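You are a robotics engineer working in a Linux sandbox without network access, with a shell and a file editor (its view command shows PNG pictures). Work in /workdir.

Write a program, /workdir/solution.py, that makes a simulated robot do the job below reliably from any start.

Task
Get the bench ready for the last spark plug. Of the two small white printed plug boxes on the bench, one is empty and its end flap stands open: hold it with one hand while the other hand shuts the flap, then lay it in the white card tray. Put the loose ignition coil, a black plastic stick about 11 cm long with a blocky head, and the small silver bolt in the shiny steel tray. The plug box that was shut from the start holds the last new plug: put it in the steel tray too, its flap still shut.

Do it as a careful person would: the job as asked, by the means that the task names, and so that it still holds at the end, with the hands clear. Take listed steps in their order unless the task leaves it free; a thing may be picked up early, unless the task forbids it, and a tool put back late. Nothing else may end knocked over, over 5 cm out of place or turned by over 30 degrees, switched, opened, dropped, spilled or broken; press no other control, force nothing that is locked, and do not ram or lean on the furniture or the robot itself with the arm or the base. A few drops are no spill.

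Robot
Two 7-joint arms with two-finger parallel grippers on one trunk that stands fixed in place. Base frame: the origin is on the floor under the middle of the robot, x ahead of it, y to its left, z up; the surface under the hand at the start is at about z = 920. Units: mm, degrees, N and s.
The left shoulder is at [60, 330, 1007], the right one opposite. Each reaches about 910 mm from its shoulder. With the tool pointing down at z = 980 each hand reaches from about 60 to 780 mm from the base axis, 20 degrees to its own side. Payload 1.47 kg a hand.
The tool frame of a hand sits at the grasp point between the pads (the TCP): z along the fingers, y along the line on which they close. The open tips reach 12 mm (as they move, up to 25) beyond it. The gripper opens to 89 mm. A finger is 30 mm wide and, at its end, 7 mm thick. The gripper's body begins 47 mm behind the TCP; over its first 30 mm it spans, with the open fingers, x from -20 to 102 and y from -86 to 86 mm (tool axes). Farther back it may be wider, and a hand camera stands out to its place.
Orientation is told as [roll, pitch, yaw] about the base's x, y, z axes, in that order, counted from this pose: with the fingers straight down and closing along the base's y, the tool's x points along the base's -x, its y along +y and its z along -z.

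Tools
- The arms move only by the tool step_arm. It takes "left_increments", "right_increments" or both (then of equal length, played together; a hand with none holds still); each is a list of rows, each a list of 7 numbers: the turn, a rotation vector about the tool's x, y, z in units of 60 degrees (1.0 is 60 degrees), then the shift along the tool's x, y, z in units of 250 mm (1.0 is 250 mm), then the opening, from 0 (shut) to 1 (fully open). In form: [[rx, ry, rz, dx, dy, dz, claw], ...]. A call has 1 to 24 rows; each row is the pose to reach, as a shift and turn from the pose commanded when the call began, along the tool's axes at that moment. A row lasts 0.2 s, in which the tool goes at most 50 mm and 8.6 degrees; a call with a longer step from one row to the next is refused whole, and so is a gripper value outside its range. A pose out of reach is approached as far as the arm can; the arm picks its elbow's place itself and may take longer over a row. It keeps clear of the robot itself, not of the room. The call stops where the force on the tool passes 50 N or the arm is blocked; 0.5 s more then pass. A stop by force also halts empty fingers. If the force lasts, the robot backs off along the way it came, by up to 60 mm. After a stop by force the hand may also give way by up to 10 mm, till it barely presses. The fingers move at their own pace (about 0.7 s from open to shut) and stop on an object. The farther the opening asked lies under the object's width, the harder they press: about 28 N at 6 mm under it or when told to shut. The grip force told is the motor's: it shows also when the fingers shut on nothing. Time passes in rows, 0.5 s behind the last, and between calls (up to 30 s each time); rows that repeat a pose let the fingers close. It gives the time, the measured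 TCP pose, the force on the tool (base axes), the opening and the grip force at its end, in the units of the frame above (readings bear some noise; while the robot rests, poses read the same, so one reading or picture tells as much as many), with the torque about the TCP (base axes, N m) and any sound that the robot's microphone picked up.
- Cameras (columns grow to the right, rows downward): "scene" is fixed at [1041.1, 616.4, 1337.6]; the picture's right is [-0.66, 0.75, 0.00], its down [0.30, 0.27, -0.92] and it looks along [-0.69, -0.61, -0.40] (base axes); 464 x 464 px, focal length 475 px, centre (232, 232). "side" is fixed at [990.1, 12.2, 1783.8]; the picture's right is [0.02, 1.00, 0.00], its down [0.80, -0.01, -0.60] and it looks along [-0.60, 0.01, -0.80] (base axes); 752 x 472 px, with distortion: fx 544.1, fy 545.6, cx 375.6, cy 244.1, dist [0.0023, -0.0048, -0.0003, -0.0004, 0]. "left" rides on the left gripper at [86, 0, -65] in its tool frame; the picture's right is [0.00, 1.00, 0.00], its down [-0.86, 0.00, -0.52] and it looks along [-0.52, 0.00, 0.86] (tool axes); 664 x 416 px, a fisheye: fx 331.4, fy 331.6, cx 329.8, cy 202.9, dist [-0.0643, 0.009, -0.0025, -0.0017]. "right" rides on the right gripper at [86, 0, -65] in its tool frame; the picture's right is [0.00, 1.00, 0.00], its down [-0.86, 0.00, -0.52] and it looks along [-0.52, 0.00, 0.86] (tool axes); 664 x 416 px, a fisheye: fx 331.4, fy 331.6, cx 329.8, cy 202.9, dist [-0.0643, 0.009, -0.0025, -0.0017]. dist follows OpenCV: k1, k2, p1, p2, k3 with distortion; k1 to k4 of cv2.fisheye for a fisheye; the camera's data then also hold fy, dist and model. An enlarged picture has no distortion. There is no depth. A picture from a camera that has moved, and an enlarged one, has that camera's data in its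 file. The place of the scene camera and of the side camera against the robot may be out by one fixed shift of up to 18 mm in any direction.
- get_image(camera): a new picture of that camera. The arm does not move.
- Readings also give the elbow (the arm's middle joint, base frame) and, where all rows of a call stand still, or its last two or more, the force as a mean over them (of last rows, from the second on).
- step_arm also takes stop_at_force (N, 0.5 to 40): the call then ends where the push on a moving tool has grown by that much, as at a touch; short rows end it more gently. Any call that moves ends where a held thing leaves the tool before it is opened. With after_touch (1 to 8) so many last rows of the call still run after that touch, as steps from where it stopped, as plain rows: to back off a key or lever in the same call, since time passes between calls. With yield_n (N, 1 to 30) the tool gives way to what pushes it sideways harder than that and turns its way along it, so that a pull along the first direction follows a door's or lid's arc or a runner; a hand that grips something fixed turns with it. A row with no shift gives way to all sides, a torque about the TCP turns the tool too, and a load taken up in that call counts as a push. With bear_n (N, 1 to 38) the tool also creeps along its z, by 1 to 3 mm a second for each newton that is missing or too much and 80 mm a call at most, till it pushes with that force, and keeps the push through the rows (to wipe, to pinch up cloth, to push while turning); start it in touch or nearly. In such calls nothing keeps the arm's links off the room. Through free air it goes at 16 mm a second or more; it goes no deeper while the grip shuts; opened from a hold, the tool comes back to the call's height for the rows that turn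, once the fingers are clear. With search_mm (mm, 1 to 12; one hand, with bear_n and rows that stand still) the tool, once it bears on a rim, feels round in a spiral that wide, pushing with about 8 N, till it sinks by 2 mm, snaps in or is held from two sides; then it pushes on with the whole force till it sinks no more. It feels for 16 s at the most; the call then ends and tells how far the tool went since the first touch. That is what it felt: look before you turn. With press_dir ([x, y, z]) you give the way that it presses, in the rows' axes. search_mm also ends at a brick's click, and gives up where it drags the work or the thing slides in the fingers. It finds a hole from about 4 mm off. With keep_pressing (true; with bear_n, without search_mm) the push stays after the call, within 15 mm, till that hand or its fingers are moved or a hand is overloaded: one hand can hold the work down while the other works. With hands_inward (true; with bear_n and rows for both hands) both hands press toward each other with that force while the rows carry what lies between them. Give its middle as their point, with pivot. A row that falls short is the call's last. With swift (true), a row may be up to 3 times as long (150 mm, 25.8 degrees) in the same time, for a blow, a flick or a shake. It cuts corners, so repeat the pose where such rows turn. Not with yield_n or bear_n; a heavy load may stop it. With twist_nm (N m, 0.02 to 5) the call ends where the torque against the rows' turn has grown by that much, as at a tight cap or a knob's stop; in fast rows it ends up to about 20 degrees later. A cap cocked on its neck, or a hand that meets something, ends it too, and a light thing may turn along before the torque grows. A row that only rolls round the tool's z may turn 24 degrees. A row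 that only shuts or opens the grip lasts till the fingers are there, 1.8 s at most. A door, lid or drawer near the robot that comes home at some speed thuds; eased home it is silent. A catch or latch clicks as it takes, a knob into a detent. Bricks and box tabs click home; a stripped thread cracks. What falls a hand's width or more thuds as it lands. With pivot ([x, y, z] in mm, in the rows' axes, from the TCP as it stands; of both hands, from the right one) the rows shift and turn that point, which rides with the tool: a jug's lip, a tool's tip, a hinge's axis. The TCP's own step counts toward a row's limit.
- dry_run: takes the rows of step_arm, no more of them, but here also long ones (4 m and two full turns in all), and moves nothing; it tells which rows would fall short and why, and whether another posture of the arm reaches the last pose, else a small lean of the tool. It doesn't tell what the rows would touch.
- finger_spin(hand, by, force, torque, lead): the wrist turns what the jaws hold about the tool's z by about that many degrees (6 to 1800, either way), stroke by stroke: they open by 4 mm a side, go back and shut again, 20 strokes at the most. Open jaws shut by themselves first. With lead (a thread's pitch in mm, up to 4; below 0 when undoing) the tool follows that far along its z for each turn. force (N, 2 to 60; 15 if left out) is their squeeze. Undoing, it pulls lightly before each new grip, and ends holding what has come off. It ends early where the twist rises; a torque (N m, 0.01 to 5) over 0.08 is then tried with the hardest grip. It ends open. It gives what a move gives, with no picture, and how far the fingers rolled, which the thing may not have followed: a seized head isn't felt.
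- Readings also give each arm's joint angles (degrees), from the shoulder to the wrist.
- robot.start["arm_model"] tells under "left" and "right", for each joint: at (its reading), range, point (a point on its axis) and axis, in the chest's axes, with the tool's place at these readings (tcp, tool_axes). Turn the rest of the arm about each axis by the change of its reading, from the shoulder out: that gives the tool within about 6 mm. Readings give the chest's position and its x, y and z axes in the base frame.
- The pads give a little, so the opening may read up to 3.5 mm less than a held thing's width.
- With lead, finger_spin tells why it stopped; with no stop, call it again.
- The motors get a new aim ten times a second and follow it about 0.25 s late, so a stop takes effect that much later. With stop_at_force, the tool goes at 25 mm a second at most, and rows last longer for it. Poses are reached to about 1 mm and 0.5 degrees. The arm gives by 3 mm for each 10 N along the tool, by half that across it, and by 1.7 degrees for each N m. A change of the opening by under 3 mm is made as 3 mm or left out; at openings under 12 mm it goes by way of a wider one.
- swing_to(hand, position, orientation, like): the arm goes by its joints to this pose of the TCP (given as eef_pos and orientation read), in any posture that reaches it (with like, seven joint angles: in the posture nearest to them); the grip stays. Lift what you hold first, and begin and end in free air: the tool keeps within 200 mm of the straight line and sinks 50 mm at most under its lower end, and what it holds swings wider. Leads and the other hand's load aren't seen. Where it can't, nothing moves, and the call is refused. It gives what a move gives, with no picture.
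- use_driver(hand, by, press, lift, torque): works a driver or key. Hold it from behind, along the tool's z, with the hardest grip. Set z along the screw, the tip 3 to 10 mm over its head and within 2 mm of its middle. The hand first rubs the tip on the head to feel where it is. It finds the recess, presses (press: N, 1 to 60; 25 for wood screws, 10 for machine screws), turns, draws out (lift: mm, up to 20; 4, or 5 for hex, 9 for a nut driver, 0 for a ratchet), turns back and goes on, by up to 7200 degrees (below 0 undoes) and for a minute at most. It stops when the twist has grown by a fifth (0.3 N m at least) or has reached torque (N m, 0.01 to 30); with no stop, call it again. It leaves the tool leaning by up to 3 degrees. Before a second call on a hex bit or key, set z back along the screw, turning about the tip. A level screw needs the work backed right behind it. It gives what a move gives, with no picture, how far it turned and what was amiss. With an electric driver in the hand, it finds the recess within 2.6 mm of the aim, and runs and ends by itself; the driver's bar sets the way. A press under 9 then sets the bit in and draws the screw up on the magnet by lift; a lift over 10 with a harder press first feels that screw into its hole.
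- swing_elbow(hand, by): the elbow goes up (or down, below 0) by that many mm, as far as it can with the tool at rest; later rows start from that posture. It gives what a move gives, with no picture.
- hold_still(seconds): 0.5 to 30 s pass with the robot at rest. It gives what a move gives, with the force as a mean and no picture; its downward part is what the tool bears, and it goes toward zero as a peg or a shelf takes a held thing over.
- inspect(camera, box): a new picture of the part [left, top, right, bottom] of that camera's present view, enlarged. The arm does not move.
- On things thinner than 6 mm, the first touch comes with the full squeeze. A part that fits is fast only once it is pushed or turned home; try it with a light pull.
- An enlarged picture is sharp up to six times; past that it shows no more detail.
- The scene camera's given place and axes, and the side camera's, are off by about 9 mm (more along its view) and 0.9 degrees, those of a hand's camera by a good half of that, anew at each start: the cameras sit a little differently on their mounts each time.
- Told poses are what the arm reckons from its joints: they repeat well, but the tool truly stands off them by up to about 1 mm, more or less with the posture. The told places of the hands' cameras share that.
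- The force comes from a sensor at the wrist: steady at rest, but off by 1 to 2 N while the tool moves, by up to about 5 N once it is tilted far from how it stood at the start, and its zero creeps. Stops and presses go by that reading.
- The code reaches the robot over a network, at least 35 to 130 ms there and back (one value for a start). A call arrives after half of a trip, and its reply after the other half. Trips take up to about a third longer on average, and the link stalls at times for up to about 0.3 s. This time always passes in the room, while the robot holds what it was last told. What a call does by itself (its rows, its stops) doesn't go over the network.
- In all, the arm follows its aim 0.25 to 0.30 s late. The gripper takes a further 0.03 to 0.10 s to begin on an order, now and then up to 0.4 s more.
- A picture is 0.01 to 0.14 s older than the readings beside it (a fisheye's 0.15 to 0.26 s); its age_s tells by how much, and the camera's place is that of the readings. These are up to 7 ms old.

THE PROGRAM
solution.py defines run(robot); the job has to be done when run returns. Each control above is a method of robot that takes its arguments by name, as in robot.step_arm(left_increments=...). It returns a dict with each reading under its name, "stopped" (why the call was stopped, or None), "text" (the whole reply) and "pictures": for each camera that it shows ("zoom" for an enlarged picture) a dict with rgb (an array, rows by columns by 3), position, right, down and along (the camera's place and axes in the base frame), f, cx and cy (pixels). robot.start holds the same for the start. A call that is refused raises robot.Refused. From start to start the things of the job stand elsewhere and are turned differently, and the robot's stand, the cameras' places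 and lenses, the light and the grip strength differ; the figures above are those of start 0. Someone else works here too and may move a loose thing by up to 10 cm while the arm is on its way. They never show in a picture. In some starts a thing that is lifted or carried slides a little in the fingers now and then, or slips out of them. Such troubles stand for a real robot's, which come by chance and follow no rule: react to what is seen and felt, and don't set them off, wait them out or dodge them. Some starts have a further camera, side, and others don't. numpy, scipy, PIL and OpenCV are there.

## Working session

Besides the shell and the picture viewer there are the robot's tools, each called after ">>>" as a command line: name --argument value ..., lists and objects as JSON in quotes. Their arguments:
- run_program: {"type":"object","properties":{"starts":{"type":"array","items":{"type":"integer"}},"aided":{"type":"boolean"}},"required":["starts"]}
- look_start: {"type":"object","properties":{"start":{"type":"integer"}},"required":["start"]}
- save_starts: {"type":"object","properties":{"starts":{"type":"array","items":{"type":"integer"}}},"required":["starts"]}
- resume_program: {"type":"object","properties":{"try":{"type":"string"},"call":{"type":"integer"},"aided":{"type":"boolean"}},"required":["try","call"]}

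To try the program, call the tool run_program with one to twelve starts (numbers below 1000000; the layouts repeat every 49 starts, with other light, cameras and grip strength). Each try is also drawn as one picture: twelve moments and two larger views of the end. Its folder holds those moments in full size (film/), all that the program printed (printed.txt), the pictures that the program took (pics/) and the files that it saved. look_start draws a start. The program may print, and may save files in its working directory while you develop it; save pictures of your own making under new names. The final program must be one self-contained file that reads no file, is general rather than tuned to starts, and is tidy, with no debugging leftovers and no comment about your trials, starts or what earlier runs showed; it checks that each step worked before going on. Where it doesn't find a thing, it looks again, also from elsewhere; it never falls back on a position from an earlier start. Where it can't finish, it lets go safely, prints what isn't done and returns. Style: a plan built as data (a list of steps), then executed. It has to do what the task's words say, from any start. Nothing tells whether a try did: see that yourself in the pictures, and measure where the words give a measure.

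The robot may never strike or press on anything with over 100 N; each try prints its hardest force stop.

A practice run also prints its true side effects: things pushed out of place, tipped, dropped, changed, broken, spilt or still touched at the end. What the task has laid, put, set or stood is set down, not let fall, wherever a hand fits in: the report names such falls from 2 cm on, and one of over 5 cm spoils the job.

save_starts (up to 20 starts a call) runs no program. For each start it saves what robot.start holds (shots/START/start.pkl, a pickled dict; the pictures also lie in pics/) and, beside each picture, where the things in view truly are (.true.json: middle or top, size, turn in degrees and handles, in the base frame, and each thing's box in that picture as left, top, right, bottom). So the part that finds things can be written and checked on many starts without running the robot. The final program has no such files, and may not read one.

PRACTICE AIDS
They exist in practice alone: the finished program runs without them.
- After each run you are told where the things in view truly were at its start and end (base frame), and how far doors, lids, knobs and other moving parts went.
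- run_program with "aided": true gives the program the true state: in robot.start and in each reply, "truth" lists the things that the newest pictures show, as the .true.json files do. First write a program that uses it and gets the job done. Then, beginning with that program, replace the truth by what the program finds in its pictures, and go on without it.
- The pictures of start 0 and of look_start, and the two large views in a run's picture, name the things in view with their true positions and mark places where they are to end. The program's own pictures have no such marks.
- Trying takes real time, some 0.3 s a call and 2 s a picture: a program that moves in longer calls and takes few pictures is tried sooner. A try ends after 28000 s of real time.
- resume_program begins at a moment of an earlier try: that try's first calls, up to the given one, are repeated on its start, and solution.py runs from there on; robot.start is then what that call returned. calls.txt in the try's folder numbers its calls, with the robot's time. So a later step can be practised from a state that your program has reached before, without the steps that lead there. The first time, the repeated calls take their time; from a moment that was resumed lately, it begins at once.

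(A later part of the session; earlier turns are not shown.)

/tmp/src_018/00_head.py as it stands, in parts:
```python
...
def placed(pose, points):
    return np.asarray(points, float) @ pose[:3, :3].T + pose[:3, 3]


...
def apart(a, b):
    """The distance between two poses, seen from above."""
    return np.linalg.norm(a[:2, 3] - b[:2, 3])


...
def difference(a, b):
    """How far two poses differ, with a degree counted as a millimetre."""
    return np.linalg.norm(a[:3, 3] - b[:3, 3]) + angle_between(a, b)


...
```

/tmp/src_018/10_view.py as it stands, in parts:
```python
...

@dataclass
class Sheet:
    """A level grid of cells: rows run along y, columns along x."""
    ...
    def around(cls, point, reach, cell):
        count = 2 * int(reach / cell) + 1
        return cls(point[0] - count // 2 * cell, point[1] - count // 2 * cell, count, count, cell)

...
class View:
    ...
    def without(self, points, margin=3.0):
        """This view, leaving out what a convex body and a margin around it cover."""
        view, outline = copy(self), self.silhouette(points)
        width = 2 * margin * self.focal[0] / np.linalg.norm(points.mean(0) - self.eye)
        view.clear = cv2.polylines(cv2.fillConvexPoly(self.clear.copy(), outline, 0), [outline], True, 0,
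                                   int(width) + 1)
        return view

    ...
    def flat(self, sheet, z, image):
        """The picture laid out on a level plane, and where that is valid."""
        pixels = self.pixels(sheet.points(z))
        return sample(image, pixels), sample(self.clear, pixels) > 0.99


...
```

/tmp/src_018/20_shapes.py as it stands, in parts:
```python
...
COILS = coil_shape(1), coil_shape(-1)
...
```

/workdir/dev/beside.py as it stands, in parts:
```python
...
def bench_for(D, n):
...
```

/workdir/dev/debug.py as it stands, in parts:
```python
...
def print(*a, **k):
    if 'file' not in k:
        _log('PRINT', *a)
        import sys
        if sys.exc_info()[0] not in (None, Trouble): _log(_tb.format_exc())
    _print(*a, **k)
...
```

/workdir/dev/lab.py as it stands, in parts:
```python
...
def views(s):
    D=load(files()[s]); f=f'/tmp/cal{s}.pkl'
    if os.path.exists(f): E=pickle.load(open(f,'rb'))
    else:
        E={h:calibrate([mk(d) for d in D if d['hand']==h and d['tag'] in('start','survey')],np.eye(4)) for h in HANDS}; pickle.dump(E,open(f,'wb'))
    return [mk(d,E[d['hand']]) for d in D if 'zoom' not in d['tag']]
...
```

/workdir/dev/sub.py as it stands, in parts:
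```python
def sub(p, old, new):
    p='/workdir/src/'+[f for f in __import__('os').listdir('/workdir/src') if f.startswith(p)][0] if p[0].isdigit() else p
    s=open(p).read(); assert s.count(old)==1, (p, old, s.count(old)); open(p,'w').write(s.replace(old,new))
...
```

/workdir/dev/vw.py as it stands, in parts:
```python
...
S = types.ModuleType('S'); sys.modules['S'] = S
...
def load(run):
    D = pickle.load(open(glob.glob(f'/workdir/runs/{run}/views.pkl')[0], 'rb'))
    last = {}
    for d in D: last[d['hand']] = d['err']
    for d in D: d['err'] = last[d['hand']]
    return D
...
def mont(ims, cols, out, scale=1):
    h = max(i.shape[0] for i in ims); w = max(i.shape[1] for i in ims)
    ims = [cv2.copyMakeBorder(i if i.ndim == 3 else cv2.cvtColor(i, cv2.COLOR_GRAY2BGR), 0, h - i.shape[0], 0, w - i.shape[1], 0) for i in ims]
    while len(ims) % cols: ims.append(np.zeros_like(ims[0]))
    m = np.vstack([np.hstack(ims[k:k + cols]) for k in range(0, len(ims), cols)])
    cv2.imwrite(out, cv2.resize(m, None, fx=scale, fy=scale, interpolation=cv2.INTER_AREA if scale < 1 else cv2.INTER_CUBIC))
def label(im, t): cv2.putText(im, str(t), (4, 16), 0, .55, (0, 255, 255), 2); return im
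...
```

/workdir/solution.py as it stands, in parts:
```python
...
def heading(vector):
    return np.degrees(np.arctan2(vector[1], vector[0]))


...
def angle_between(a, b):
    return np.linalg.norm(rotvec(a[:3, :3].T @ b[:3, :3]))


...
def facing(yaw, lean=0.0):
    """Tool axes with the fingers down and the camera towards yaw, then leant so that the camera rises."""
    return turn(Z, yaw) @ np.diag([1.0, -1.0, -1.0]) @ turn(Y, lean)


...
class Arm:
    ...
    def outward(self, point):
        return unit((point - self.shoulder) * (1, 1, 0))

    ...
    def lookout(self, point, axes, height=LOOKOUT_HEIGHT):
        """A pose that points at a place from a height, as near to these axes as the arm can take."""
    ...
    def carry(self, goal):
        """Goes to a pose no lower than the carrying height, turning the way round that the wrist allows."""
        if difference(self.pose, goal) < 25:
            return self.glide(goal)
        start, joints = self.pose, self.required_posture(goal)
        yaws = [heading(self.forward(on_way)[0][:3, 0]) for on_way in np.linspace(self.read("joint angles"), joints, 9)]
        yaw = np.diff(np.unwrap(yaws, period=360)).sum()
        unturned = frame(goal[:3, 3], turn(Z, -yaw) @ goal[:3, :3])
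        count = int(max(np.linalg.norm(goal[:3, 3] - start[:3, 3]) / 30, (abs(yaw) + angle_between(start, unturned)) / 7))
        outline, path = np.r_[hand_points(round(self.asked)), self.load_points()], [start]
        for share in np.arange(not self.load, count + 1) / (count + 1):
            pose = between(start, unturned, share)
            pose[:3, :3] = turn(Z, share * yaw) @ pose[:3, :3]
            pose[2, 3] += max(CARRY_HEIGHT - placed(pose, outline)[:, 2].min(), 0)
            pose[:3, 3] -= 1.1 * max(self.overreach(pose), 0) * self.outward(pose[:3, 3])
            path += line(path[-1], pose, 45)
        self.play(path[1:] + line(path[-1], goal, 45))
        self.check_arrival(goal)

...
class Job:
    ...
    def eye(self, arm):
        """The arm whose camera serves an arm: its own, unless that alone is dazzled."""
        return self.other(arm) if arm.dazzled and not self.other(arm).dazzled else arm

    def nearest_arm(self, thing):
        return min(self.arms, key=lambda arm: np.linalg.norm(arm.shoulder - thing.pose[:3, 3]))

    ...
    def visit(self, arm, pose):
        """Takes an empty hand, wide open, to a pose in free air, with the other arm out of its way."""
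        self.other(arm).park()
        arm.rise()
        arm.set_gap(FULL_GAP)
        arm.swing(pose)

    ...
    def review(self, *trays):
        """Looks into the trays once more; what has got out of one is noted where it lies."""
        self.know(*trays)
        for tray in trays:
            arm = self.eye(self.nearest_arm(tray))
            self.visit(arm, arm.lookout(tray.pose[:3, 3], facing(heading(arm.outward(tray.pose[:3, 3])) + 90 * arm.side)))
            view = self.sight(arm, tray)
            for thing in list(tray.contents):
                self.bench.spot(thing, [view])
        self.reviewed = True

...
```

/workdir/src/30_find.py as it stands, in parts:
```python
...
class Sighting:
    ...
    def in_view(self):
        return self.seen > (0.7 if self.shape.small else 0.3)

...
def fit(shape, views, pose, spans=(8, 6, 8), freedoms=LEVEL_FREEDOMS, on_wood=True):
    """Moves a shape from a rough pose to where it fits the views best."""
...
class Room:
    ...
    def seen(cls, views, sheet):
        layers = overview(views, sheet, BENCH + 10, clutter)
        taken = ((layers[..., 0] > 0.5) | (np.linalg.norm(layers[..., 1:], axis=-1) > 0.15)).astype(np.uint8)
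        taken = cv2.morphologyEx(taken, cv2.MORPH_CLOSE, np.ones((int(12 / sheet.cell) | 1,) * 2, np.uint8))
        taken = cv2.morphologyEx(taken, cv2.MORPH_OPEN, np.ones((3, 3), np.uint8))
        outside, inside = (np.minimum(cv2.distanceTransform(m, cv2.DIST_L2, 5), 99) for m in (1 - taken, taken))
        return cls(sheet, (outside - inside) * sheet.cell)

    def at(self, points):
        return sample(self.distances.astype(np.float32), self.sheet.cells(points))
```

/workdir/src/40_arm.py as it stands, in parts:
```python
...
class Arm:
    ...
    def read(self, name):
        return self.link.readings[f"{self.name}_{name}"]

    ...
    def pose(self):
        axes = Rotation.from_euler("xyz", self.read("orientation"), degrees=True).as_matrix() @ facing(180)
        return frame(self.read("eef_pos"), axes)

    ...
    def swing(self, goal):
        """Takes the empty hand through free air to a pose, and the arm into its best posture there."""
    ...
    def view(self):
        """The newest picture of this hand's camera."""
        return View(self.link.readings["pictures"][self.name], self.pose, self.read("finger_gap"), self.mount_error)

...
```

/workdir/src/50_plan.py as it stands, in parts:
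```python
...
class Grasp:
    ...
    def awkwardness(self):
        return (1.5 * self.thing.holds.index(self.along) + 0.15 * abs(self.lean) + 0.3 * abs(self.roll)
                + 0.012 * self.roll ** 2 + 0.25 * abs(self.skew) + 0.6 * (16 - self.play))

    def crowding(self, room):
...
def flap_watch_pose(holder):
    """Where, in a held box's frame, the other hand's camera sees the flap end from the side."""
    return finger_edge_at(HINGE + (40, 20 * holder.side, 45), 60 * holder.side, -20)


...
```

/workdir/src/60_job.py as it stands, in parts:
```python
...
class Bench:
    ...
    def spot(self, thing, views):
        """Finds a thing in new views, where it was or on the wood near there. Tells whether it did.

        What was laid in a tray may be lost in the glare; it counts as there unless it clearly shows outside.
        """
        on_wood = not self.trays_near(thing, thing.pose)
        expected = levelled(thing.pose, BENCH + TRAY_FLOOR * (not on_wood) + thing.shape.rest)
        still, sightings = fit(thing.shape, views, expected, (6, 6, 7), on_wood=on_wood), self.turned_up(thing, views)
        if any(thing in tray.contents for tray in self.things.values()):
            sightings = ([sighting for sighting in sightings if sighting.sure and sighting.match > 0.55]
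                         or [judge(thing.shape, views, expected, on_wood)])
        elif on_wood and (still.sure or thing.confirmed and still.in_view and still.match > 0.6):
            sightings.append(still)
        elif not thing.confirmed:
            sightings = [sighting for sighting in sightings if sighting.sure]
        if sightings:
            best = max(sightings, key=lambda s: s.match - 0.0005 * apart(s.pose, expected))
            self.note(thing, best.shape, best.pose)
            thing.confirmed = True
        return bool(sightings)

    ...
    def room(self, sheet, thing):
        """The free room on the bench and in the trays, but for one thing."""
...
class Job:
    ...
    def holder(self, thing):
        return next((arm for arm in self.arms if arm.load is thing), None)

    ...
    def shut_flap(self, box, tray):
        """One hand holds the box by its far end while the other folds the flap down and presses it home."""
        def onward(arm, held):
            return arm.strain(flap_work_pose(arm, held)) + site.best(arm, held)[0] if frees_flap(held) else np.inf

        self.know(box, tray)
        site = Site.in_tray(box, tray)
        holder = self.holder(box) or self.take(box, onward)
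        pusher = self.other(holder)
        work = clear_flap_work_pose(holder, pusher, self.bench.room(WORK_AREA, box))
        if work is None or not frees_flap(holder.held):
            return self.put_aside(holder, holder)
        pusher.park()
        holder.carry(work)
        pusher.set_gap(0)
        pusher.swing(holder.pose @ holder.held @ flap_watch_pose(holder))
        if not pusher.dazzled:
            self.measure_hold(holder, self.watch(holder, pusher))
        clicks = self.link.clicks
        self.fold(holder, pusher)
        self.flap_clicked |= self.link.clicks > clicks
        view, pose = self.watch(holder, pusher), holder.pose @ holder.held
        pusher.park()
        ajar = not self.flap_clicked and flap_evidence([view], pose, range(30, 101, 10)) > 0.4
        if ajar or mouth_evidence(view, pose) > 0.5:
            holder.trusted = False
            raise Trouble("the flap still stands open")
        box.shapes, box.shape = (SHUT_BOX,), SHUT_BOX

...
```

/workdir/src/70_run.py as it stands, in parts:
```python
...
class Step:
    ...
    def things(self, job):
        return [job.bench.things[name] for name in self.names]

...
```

```bash
cd /workdir && cat > dev/roomimg.py <<'E'
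import sys; sys.path.insert(0,'/workdir/dev')
from beside import *
ims=[]
for a in sys.argv[1:]:
    run,n,name=a.split(':'); n=int(n); D=load(run)
    b,setk=bench_for(D,n); nxt=[d for d in D if d['n']>n][0]; setk(nxt); t=b.things[name]
    b.later_views=[view(d) for d in D if d['n']<=n and d['tag']!='look over the bench' and d['load'] is None and d['tool'][2,3]>S.LOOKOUT_HEIGHT-20][-2:]
    sheet=S.Sheet.around(t.pose[:3,3],100,1.5); r=b.room(sheet,t)
    v=view(at(D,n)); flat,valid=v.flat(sheet,S.BENCH+10,v.rgb.astype(np.float32))
    im=cv2.resize(np.ascontiguousarray(flat[...,::-1]).astype(np.uint8),None,fx=3,fy=3,interpolation=cv2.INTER_CUBIC)
    m=cv2.resize((r.distances<0).astype(np.uint8),None,fx=3,fy=3,interpolation=0)
    cv2.drawContours(im,cv2.findContours(m,cv2.RETR_LIST,cv2.CHAIN_APPROX_NONE)[0],-1,(0,0,255),1)
    ims.append(label(im,a))
mont(ims,4,'/tmp/m.png')
E
grep -h -B1 "grasp coil" runs/021_start1*/log.txt | head -0; for r in 131 134 136 138; do dev/L 021_start$r | grep -B1 "grasp coil.*roll -16" | head -3; done; python3 dev/roomimg.py 021_start133:71:coil 021_start137:72:coil 021_start130:89:coil
```

```text
[ 78 160.9] ===== put the coil in the steel tray
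[ 78 160.9] grasp coil left along 3 flip 0 lean 0 roll -16 skew 0 open 37 crowd 0.0 onward 0.2 0.4s
[ 83 171.5] spot coil M0.77* e0.71 m0.62 in0.85 ar0.03 seen1.00 (798.9,336.3,932.0 h100) true [807, 339, 932] y-82.0 t89 [[0.77, -0.22]]  0.6s
[ 65 142.6] ===== put the coil in the steel tray
[ 65 142.6] grasp coil left along 3 flip 0 lean 0 roll -16 skew 0 open 37 crowd 0.0 onward 0.3 0.2s
[ 70 152.7] spot coil M0.73* e0.70 m0.63 in0.76 ar0.02 seen1.00 (799.3,384.8,932.0 h99) true [807, 389, 932] y-82.0 t89 [[0.73, -0.2]]  0.5s
[ 66 129.9] ===== put the coil in the steel tray
[ 66 129.9] grasp coil left along 3 flip 0 lean 0 roll -16 skew 0 open 37 crowd 0.0 onward 0.6 0.5s
[ 71 140] spot coil M0.76* e0.70 m0.73 in0.77 ar0.01 seen1.00 (799.5,386.3,932.0 h100) true [807, 389, 932] y-82.0 t89 [[0.76, -0.18]]  0.6s
[ 67 137.8] ===== put the coil in the steel tray
[ 67 137.8] grasp coil left along 3 flip 180 lean 0 roll -16 skew 0 open 37 crowd 0.0 onward 0.8 0.3s
[ 72 146.8] spot coil M0.84* e0.67 m0.82 in0.97 ar0.03 seen1.00 (797.2,338.8,932.0 h99) true [807, 339, 932] y-82.0 t89 [[0.84, -0.14]]  0.6s
```

View /tmp/m.png

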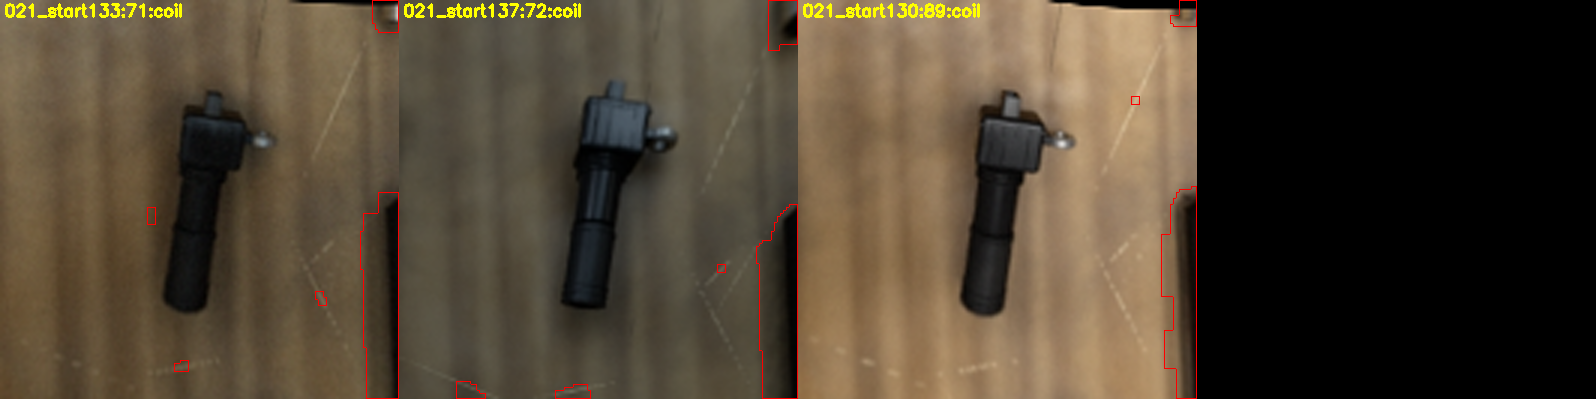

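```bash
cd /workdir && cat > dev/t1.py <<'E'
import sys; sys.path.insert(0,'/workdir/dev')
from beside import *
import os
def show(g): return f"M{g.merit:.2f} match{g.match:.2f} in{g.inner:.2f} ar{g.around:.2f} seen{g.seen:.2f} d{S.difference(g.pose,P):.1f}"
for run in sorted(os.listdir('runs')):
    if run[:3]<'019' or not os.path.exists(f'runs/{run}/views.pkl'): continue
    D=load(run)
    for d in D:
        if d['load'] and ('put' in d['tag'] or 'lay' in d['tag']):
            name='card tray' if 'card' in d['tag'] else 'steel tray'
            P,k,op=d['known'][name]; sh=S.CARD_TRAY if 'card' in name else S.STEEL_TRAY
            ls={'empty box':S.SHUT_BOX,'full box':S.SHUT_BOX,'bolt':S.BOLT,'coil':S.COILS[d['known']['coil'][1]]}[d['load']]
            v=view(d).without(S.placed(d['tool']@d['held'],ls.body),5.0)
            g=S.fit(sh,[v],P,(6,6,7))
            if g.seen<0.45 or g.match<0.6: print(run,d['n'],d['load'],name,show(g))
E
python3 dev/t1.py
```

```text
019_start124 121 full box steel tray M0.67 match0.81 in0.82 ar0.29 seen0.36 d1.5
019_start126 138 full box steel tray M0.09 match0.29 in0.80 ar0.55 seen0.37 d13.0
019_start126 141 full box steel tray M0.21 match0.40 in0.94 ar0.79 seen0.41 d9.3
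019_start126 144 full box steel tray M0.21 match0.39 in0.95 ar0.79 seen0.33 d16.8
019_start126 147 full box steel tray M0.22 match0.39 in0.96 ar0.72 seen0.33 d11.8
019_start126 150 full box steel tray M0.27 match0.43 in0.91 ar0.57 seen0.47 d13.3
019_start126 153 full box steel tray M0.23 match0.40 in0.90 ar0.58 seen0.51 d17.3
019_start126 386 full box steel tray M-0.46 match0.12 in0.07 ar0.59 seen0.44 d14.5
019_start129 129 coil steel tray M0.61 match0.85 in0.61 ar0.20 seen0.41 d1.9
019_start38 121 full box steel tray M0.74 match0.79 in0.99 ar0.23 seen0.43 d1.2
020_start126 136 coil steel tray M0.65 match0.85 in0.75 ar0.36 seen0.37 d2.5
021_start113 81 coil steel tray M0.61 match0.85 in0.67 ar0.33 seen0.39 d1.2
021_start126 81 coil steel tray M0.63 match0.84 in0.72 ar0.36 seen0.40 d2.0
021_start130 99 coil steel tray M0.64 match0.87 in0.69 ar0.37 seen0.36 d1.3
021_start132 125 full box steel tray M0.56 match0.82 in0.59 ar0.26 seen0.37 d0.5
021_start133 124 full box steel tray M0.55 match0.70 in0.83 ar0.34 seen0.28 d3.2
021_start134 123 full box steel tray M0.69 match0.86 in0.76 ar0.22 seen0.43 d1.0
021_start135 124 full box steel tray M0.69 match0.83 in0.80 ar0.23 seen0.36 d1.1
021_start136 124 full box steel tray M0.63 match0.72 in0.92 ar0.25 seen0.31 d1.3
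021_start137 126 full box steel tray M0.83 match0.87 in1.00 ar0.21 seen0.41 d0.3
021_start138 82 coil steel tray M0.61 match0.85 in0.63 ar0.28 seen0.40 d3.2
021_start138 125 full box steel tray M0.84 match0.89 in1.00 ar0.23 seen0.41 d2.1
021_start139 148 full box steel tray M0.64 match0.78 in0.81 ar0.23 seen0.34 d1.2
```

```bash
cd /workdir && cp -r src /tmp/src_021 && cat dev/sub.py && python3 - <<'E'
exec(open('dev/sub.py').read())
sub('30',"return self.seen > (0.7 if self.shape.small else 0.3)","return self.seen > (0.7 if self.shape.small else 0.25)")
sub('30',"""        taken = cv2.morphologyEx(taken, cv2.MORPH_OPEN, np.ones((3, 3), np.uint8))
""","""        taken = cv2.morphologyEx(taken, cv2.MORPH_OPEN, np.ones((3, 3), np.uint8))
        _, patches, sizes, _ = cv2.connectedComponentsWithStats(taken)
        taken *= sizes[patches, cv2.CC_STAT_AREA] * sheet.cell ** 2 > SPECK_AREA
""")
sub('30',"""@dataclass
class Room:""","""SPECK_AREA = 70.0


@dataclass
class Room:""")
sub('60',"""            best = max(sightings, key=lambda s: s.match - 0.0005 * apart(s.pose, expected))
""","""            best = max(sightings, key=lambda s: s.match - 0.0005 * apart(s.pose, expected)
                       - 0.2 * (thing.confirmed and s.shape is not thing.shape))
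""")
sub('60',"pusher.swing(holder.pose @ holder.held @ flap_watch_pose(holder))","pusher.swing(work @ holder.held @ flap_watch_pose(holder))")
sub('50',"""        return (1.5 * self.thing.holds.index(self.along) + 0.15 * abs(self.lean) + 0.3 * abs(self.roll)
                + 0.012 * self.roll ** 2 + 0.25 * abs(self.skew) + 0.6 * (16 - self.play))
""","""        \"\"\"A cost for all that departs from the plainest grasp; a slant counts for more once a grip has failed.\"\"\"
        slant = (0.15 * abs(self.lean) + 0.3 * abs(self.roll) + 0.012 * self.roll ** 2) * (1 + self.thing.misses)
        return 1.5 * self.thing.holds.index(self.along) + slant + 0.25 * abs(self.skew) + 0.6 * (16 - self.play)
""")
E
python3 dev/roomimg.py 021_start133:71:coil 021_start137:72:coil 021_start130:89:coil; cat src/10_view.py; awk 'length>120{print FILENAME": "FNR": "length}' src/*
```

```text
def sub(p, old, new):
    p='/workdir/src/'+[f for f in __import__('os').listdir('/workdir/src') if f.startswith(p)][0] if p[0].isdigit() else p
    s=open(p).read(); assert s.count(old)==1, (p, old, s.count(old)); open(p,'w').write(s.replace(old,new))
def part(p, a, b):
    p='/workdir/src/'+[f for f in __import__('os').listdir('/workdir/src') if f.startswith(p)][0] if p[0].isdigit() else p
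    s=open(p).read(); i=s.index(a); return s[i:s.index(b,i)] if b else s[i:]
# ---------------------------------------------------------------- pictures

@dataclass
class Sheet:
    """A level grid of cells: rows run along y, columns along x."""
    x: float
    y: float
    columns: int
    rows: int
    cell: float

    @classmethod
    def around(cls, point, reach, cell):
        count = 2 * int(reach / cell) + 1
        return cls(point[0] - count // 2 * cell, point[1] - count // 2 * cell, count, count, cell)

    def points(self, z):
        columns, rows = np.meshgrid(np.arange(self.columns), np.arange(self.rows))
        return self.point(columns, rows, z)

    def point(self, column, row, z):
        x, y = self.x + column * self.cell, self.y + row * self.cell
        return np.stack([x, y, np.full_like(x, z, dtype=float)], -1)

    def cells(self, points):
        return (np.asarray(points)[..., :2] - (self.x, self.y)) / self.cell


def sample(image, pixels, outside=0.0):
    """The image's values at pixels that lie between its grid points."""
    spots = np.asarray(pixels, np.float32).reshape(-1, 2)
    count = len(spots)
    grid = np.resize(spots, (count // 1024 + 1, np.clip(count, 1, 1024), 2))
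    values = cv2.remap(image, grid, None, cv2.INTER_LINEAR, borderValue=(outside,) * 4)
    return values.reshape(-1, *image.shape[2:])[:count].reshape(*np.shape(pixels)[:-1], *image.shape[2:])


def blurred(image, sigma):
    return cv2.GaussianBlur(image, (0, 0), sigma)


class View:
    """One picture of a hand's fisheye camera, with the geometry that it was taken with."""

    def __init__(self, picture, tool, gap, mount_error):
        self.rgb = np.asarray(picture["rgb"], np.float32)
        self.told = frame(picture["position"], np.c_[picture["right"], picture["down"], picture["along"]])
        self.focal = np.array([picture["f"], picture.get("fy", picture["f"])])
        self.centre = np.array([picture["cx"], picture["cy"]])
        self.bend = picture["dist"]
        self.tool, self.gap = tool, gap
        self.correct(mount_error)
        self.tone = self.tones()

    def correct(self, mount_error):
        """Takes the camera's true place on its mount into account."""
        self.pose = self.told @ mount_error
        self.eye = self.pose[:3, 3]
        self.clear = self.unhidden()

    def pixels(self, points):
        local = (np.asarray(points, float) - self.eye) @ self.pose[:3, :3]
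        off = np.maximum(np.linalg.norm(local[..., :2], axis=-1, keepdims=True), 1e-9)
        return self.centre + self.focal * local[..., :2] / off * self.bent(np.arctan2(off, local[..., 2:]))

    def bent(self, angle):
        square = np.minimum(angle, 1.3) ** 2
        k1, k2, k3, k4 = self.bend
        return angle * (1 + square * (k1 + square * (k2 + square * (k3 + square * k4))))

    def unhidden(self):
        """1 where the picture shows the room rather than the hand or the lens's rim."""
        rows, columns = np.indices(self.rgb.shape[:2])
        mask = (np.hypot(columns - self.centre[0], rows - self.centre[1]) < 0.475 * rows.shape[1]).astype(np.uint8)
        for spans in jaw_blocks(self.gap):
            cv2.fillConvexPoly(mask, self.silhouette(placed(self.tool, block(*spans, 15))), 0)
        return cv2.erode(mask, np.ones((7, 7), np.uint8), borderValue=0).astype(np.float32)

    def silhouette(self, points):
        return cv2.convexHull(np.clip(self.pixels(points), -9999, 9999).round().astype(np.int32))

    def without(self, points, margin=3.0):
        """This view, leaving out what a convex body and a margin around it cover."""
        view, outline = copy(self), self.silhouette(points)
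        width = 2 * margin * self.focal[0] / np.linalg.norm(points.mean(0) - self.eye)
        view.clear = cv2.polylines(cv2.fillConvexPoly(self.clear.copy(), outline, 0), [outline], True, 0,
                                   int(width) + 1)
        return view

    def over_bench(self, image):
        """An image's values all over the bench, each weighted by how well this view shows its place."""
        spots = block((250, 850), (-600, 600), (BENCH, BENCH), 8)
        return sample(image, self.pixels(spots)), self.shows(spots) * self.detail(spots)

    def is_dazzled(self):
        """Whether much of the bench is burnt out to white."""
        darkest, weights = self.over_bench(self.rgb.min(-1))
        return weights @ (darkest > 245) > 0.3 * weights.sum()

    def tones(self):
        """How much cooler (bluer) and how much lighter than the bench's wood each pixel is."""
        logs = np.log(blurred(self.rgb, 0.7) + 10)
        tone = np.dstack([logs[..., 2] - logs[..., 0], logs.mean(-1)])
        values, weights = self.over_bench(tone)
        order = np.argsort(values[:, 0])
        share = np.cumsum(weights[order]) / max(weights.sum(), 1e-9)
        wood = order[(share > 0.1) & (share < 0.7) & (weights[order] > 0)]
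        return tone - (np.average(values[wood], 0, weights[wood]) if len(wood) else tone.mean((0, 1))).astype("f4")

    def detail(self, points):
        """Pixels to the square mm of a level surface at these points."""
        rays = self.eye - points
        return self.focal[0] ** 2 * np.maximum(rays[..., 2], 1.0) / np.linalg.norm(rays, axis=-1) ** 3

    def shows(self, points):
        return sample(self.clear, self.pixels(points)) > 0.99

    def flat(self, sheet, z, image):
        """The picture laid out on a level plane, and where that is valid."""
        pixels = self.pixels(sheet.points(z))
        return sample(image, pixels), sample(self.clear, pixels) > 0.99


WORK_AREA = Sheet(150.0, -660.0, 440, 661, 2.0)


def grain_matches(views):
    """Pairs of bench points at which two views show the same patch of wood grain."""
    half, search = 16, 11
    grains = []
    for view in views:
        light, valid = view.flat(WORK_AREA, BENCH, view.tone[..., 1].copy())
        steep = np.linalg.norm(WORK_AREA.points(BENCH) - view.eye, axis=-1) < 1.7 * (view.eye[2] - BENCH)
        grains.append((np.tanh((blurred(light, 0.8) - blurred(light, 5.0)) / 0.06), valid & steep))
    matches = []
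    for a, b in combinations(range(len(views)), 2):
        reach = half + search
        shared = cv2.erode((grains[a][1] & grains[b][1]).astype(np.uint8), np.ones((2 * reach + 1,) * 2, np.uint8),
                           borderValue=0)
        for row, column in 12 * np.argwhere(shared[::12, ::12]):
            patch = grains[a][0][row - half:row + half + 1, column - half:column + half + 1]
            field = grains[b][0][row - reach:row + reach + 1, column - reach:column + reach + 1]
            score = cv2.matchTemplate(field, patch, cv2.TM_CCOEFF_NORMED)
            _, best, _, (u, v) = cv2.minMaxLoc(score)
            if best < 0.6 or not (0 < u < 2 * search and 0 < v < 2 * search):
                continue
            dv, du = np.gradient(score[v - 1:v + 2, u - 1:u + 2])
            mixed = (du[2, 1] - du[0, 1]) / 2
            curve = -np.array([[2 * (du[1, 2] - du[1, 1]), mixed], [mixed, 2 * (dv[2, 1] - dv[1, 1])]])
            if np.linalg.eigvalsh(curve)[0] < 0.004:
                continue
            slide = np.linalg.solve(curve, [du[1, 1], dv[1, 1]]) + (u - search, v - search)
            here = WORK_AREA.point(column, row, BENCH)
            there = WORK_AREA.point(column + slide[0], row + slide[1], BENCH)
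            matches.append((a, b, placed(inverse(views[a].pose), here), placed(inverse(views[b].pose), there),
                            np.linalg.cholesky(curve / (1.05 - best)).T))
    return matches


def calibrate(views, mount_error):
    """The error of the camera's mount that makes all views of the bench's grain agree."""
    for _ in range(2):
        matches = grain_matches(views)
        if len(matches) < 20:
            break
        first, second, rays_first, rays_second, weights = map(np.array, zip(*matches))
        told = np.array([view.told for view in views])

        def misfit(values):
            poses = told @ nudge(values)
            spots = []
            for index, rays in ((first, rays_first), (second, rays_second)):
                eyes, rays = poses[index, :3, 3], np.einsum("nij,nj->ni", poses[index, :3, :3], rays)
                spots.append((eyes + rays * (BENCH - eyes[:, 2:]) / rays[:, 2:])[:, :2])
            return np.r_[np.einsum("nij,nj->ni", weights, spots[0] - spots[1]).ravel(), values / (8, 8, 8, 1, 1, 1)]

        values = np.zeros(6)
        for loss, scale in (("soft_l1", 1.0), ("cauchy", 0.5)):
            values = least_squares(misfit, values, loss=loss, f_scale=scale).x
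        mount_error = nudge(values)
        for view in views:
            view.correct(mount_error)
    return mount_error


src/40_arm.py: 175: 122
src/60_job.py: 468: 122
```

```bash
cd /workdir && python3 - <<'E'
exec(open('dev/sub.py').read())
sub('40',"""        count = int(max(np.linalg.norm(goal[:3, 3] - start[:3, 3]) / 30, (abs(yaw) + angle_between(start, unturned)) / 7))
""","""        length, angle = np.linalg.norm(goal[:3, 3] - start[:3, 3]), abs(yaw) + angle_between(start, unturned)
        count = int(max(length / 30, angle / 7))
""")
sub('60',"""            arm = self.eye(self.nearest_arm(tray))
            self.visit(arm, arm.lookout(tray.pose[:3, 3], facing(heading(arm.outward(tray.pose[:3, 3])) + 90 * arm.side)))
""","""            arm, point = self.eye(self.nearest_arm(tray)), tray.pose[:3, 3]
            self.visit(arm, arm.lookout(point, facing(heading(arm.outward(point)) + 90 * arm.side)))
""")
E
cat dev/build.sh; dev/build.sh final; cat > dev/unused.py <<'E'
import ast,re,sys
s=open('/workdir/solution.py').read(); t=ast.parse(s)
names=set()
for n in ast.walk(t):
    if isinstance(n,(ast.FunctionDef,ast.ClassDef)): names.add(n.name)
    elif isinstance(n,ast.alias): names.add(n.asname or n.name)
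    elif isinstance(n,ast.Name) and isinstance(n.ctx,ast.Store): names.add(n.id)
    elif isinstance(n,ast.Attribute) and isinstance(n.ctx,ast.Store): names.add(n.attr)
    elif isinstance(n,ast.arg): names.add(n.arg)
loads=set(n.id for n in ast.walk(t) if isinstance(n,ast.Name) and isinstance(n.ctx,ast.Load))|set(n.attr for n in ast.walk(t) if isinstance(n,ast.Attribute) and isinstance(n.ctx,ast.Load))
print(sorted(names-loads))
for f in ast.walk(t):
    if isinstance(f,ast.FunctionDef):
        st={n.id for n in ast.walk(f) if isinstance(n,ast.Name) and isinstance(n.ctx,ast.Store)}|{a.arg for a in f.args.args}
        ld={n.id for n in ast.walk(f) if isinstance(n,ast.Name) and isinstance(n.ctx,ast.Load)}
        u=[x for x in st-ld if not x.startswith('_') and x!='self']
        if u: print(f.name,u)
E
python3 dev/unused.py; awk 'length>120' solution.py; dev/build.sh
```

```text
#!/bin/bash
cd /workdir; cat src/*.py > solution.py; [ "$1" = final ] || cat dev/debug.py >> solution.py; [ -n "$2" ] && cat "$2" >> solution.py; python3 -m py_compile solution.py && wc -l solution.py
1805 solution.py
['_', '__init__', '__post_init__', '_tray', '_trays']
1882 solution.py
```

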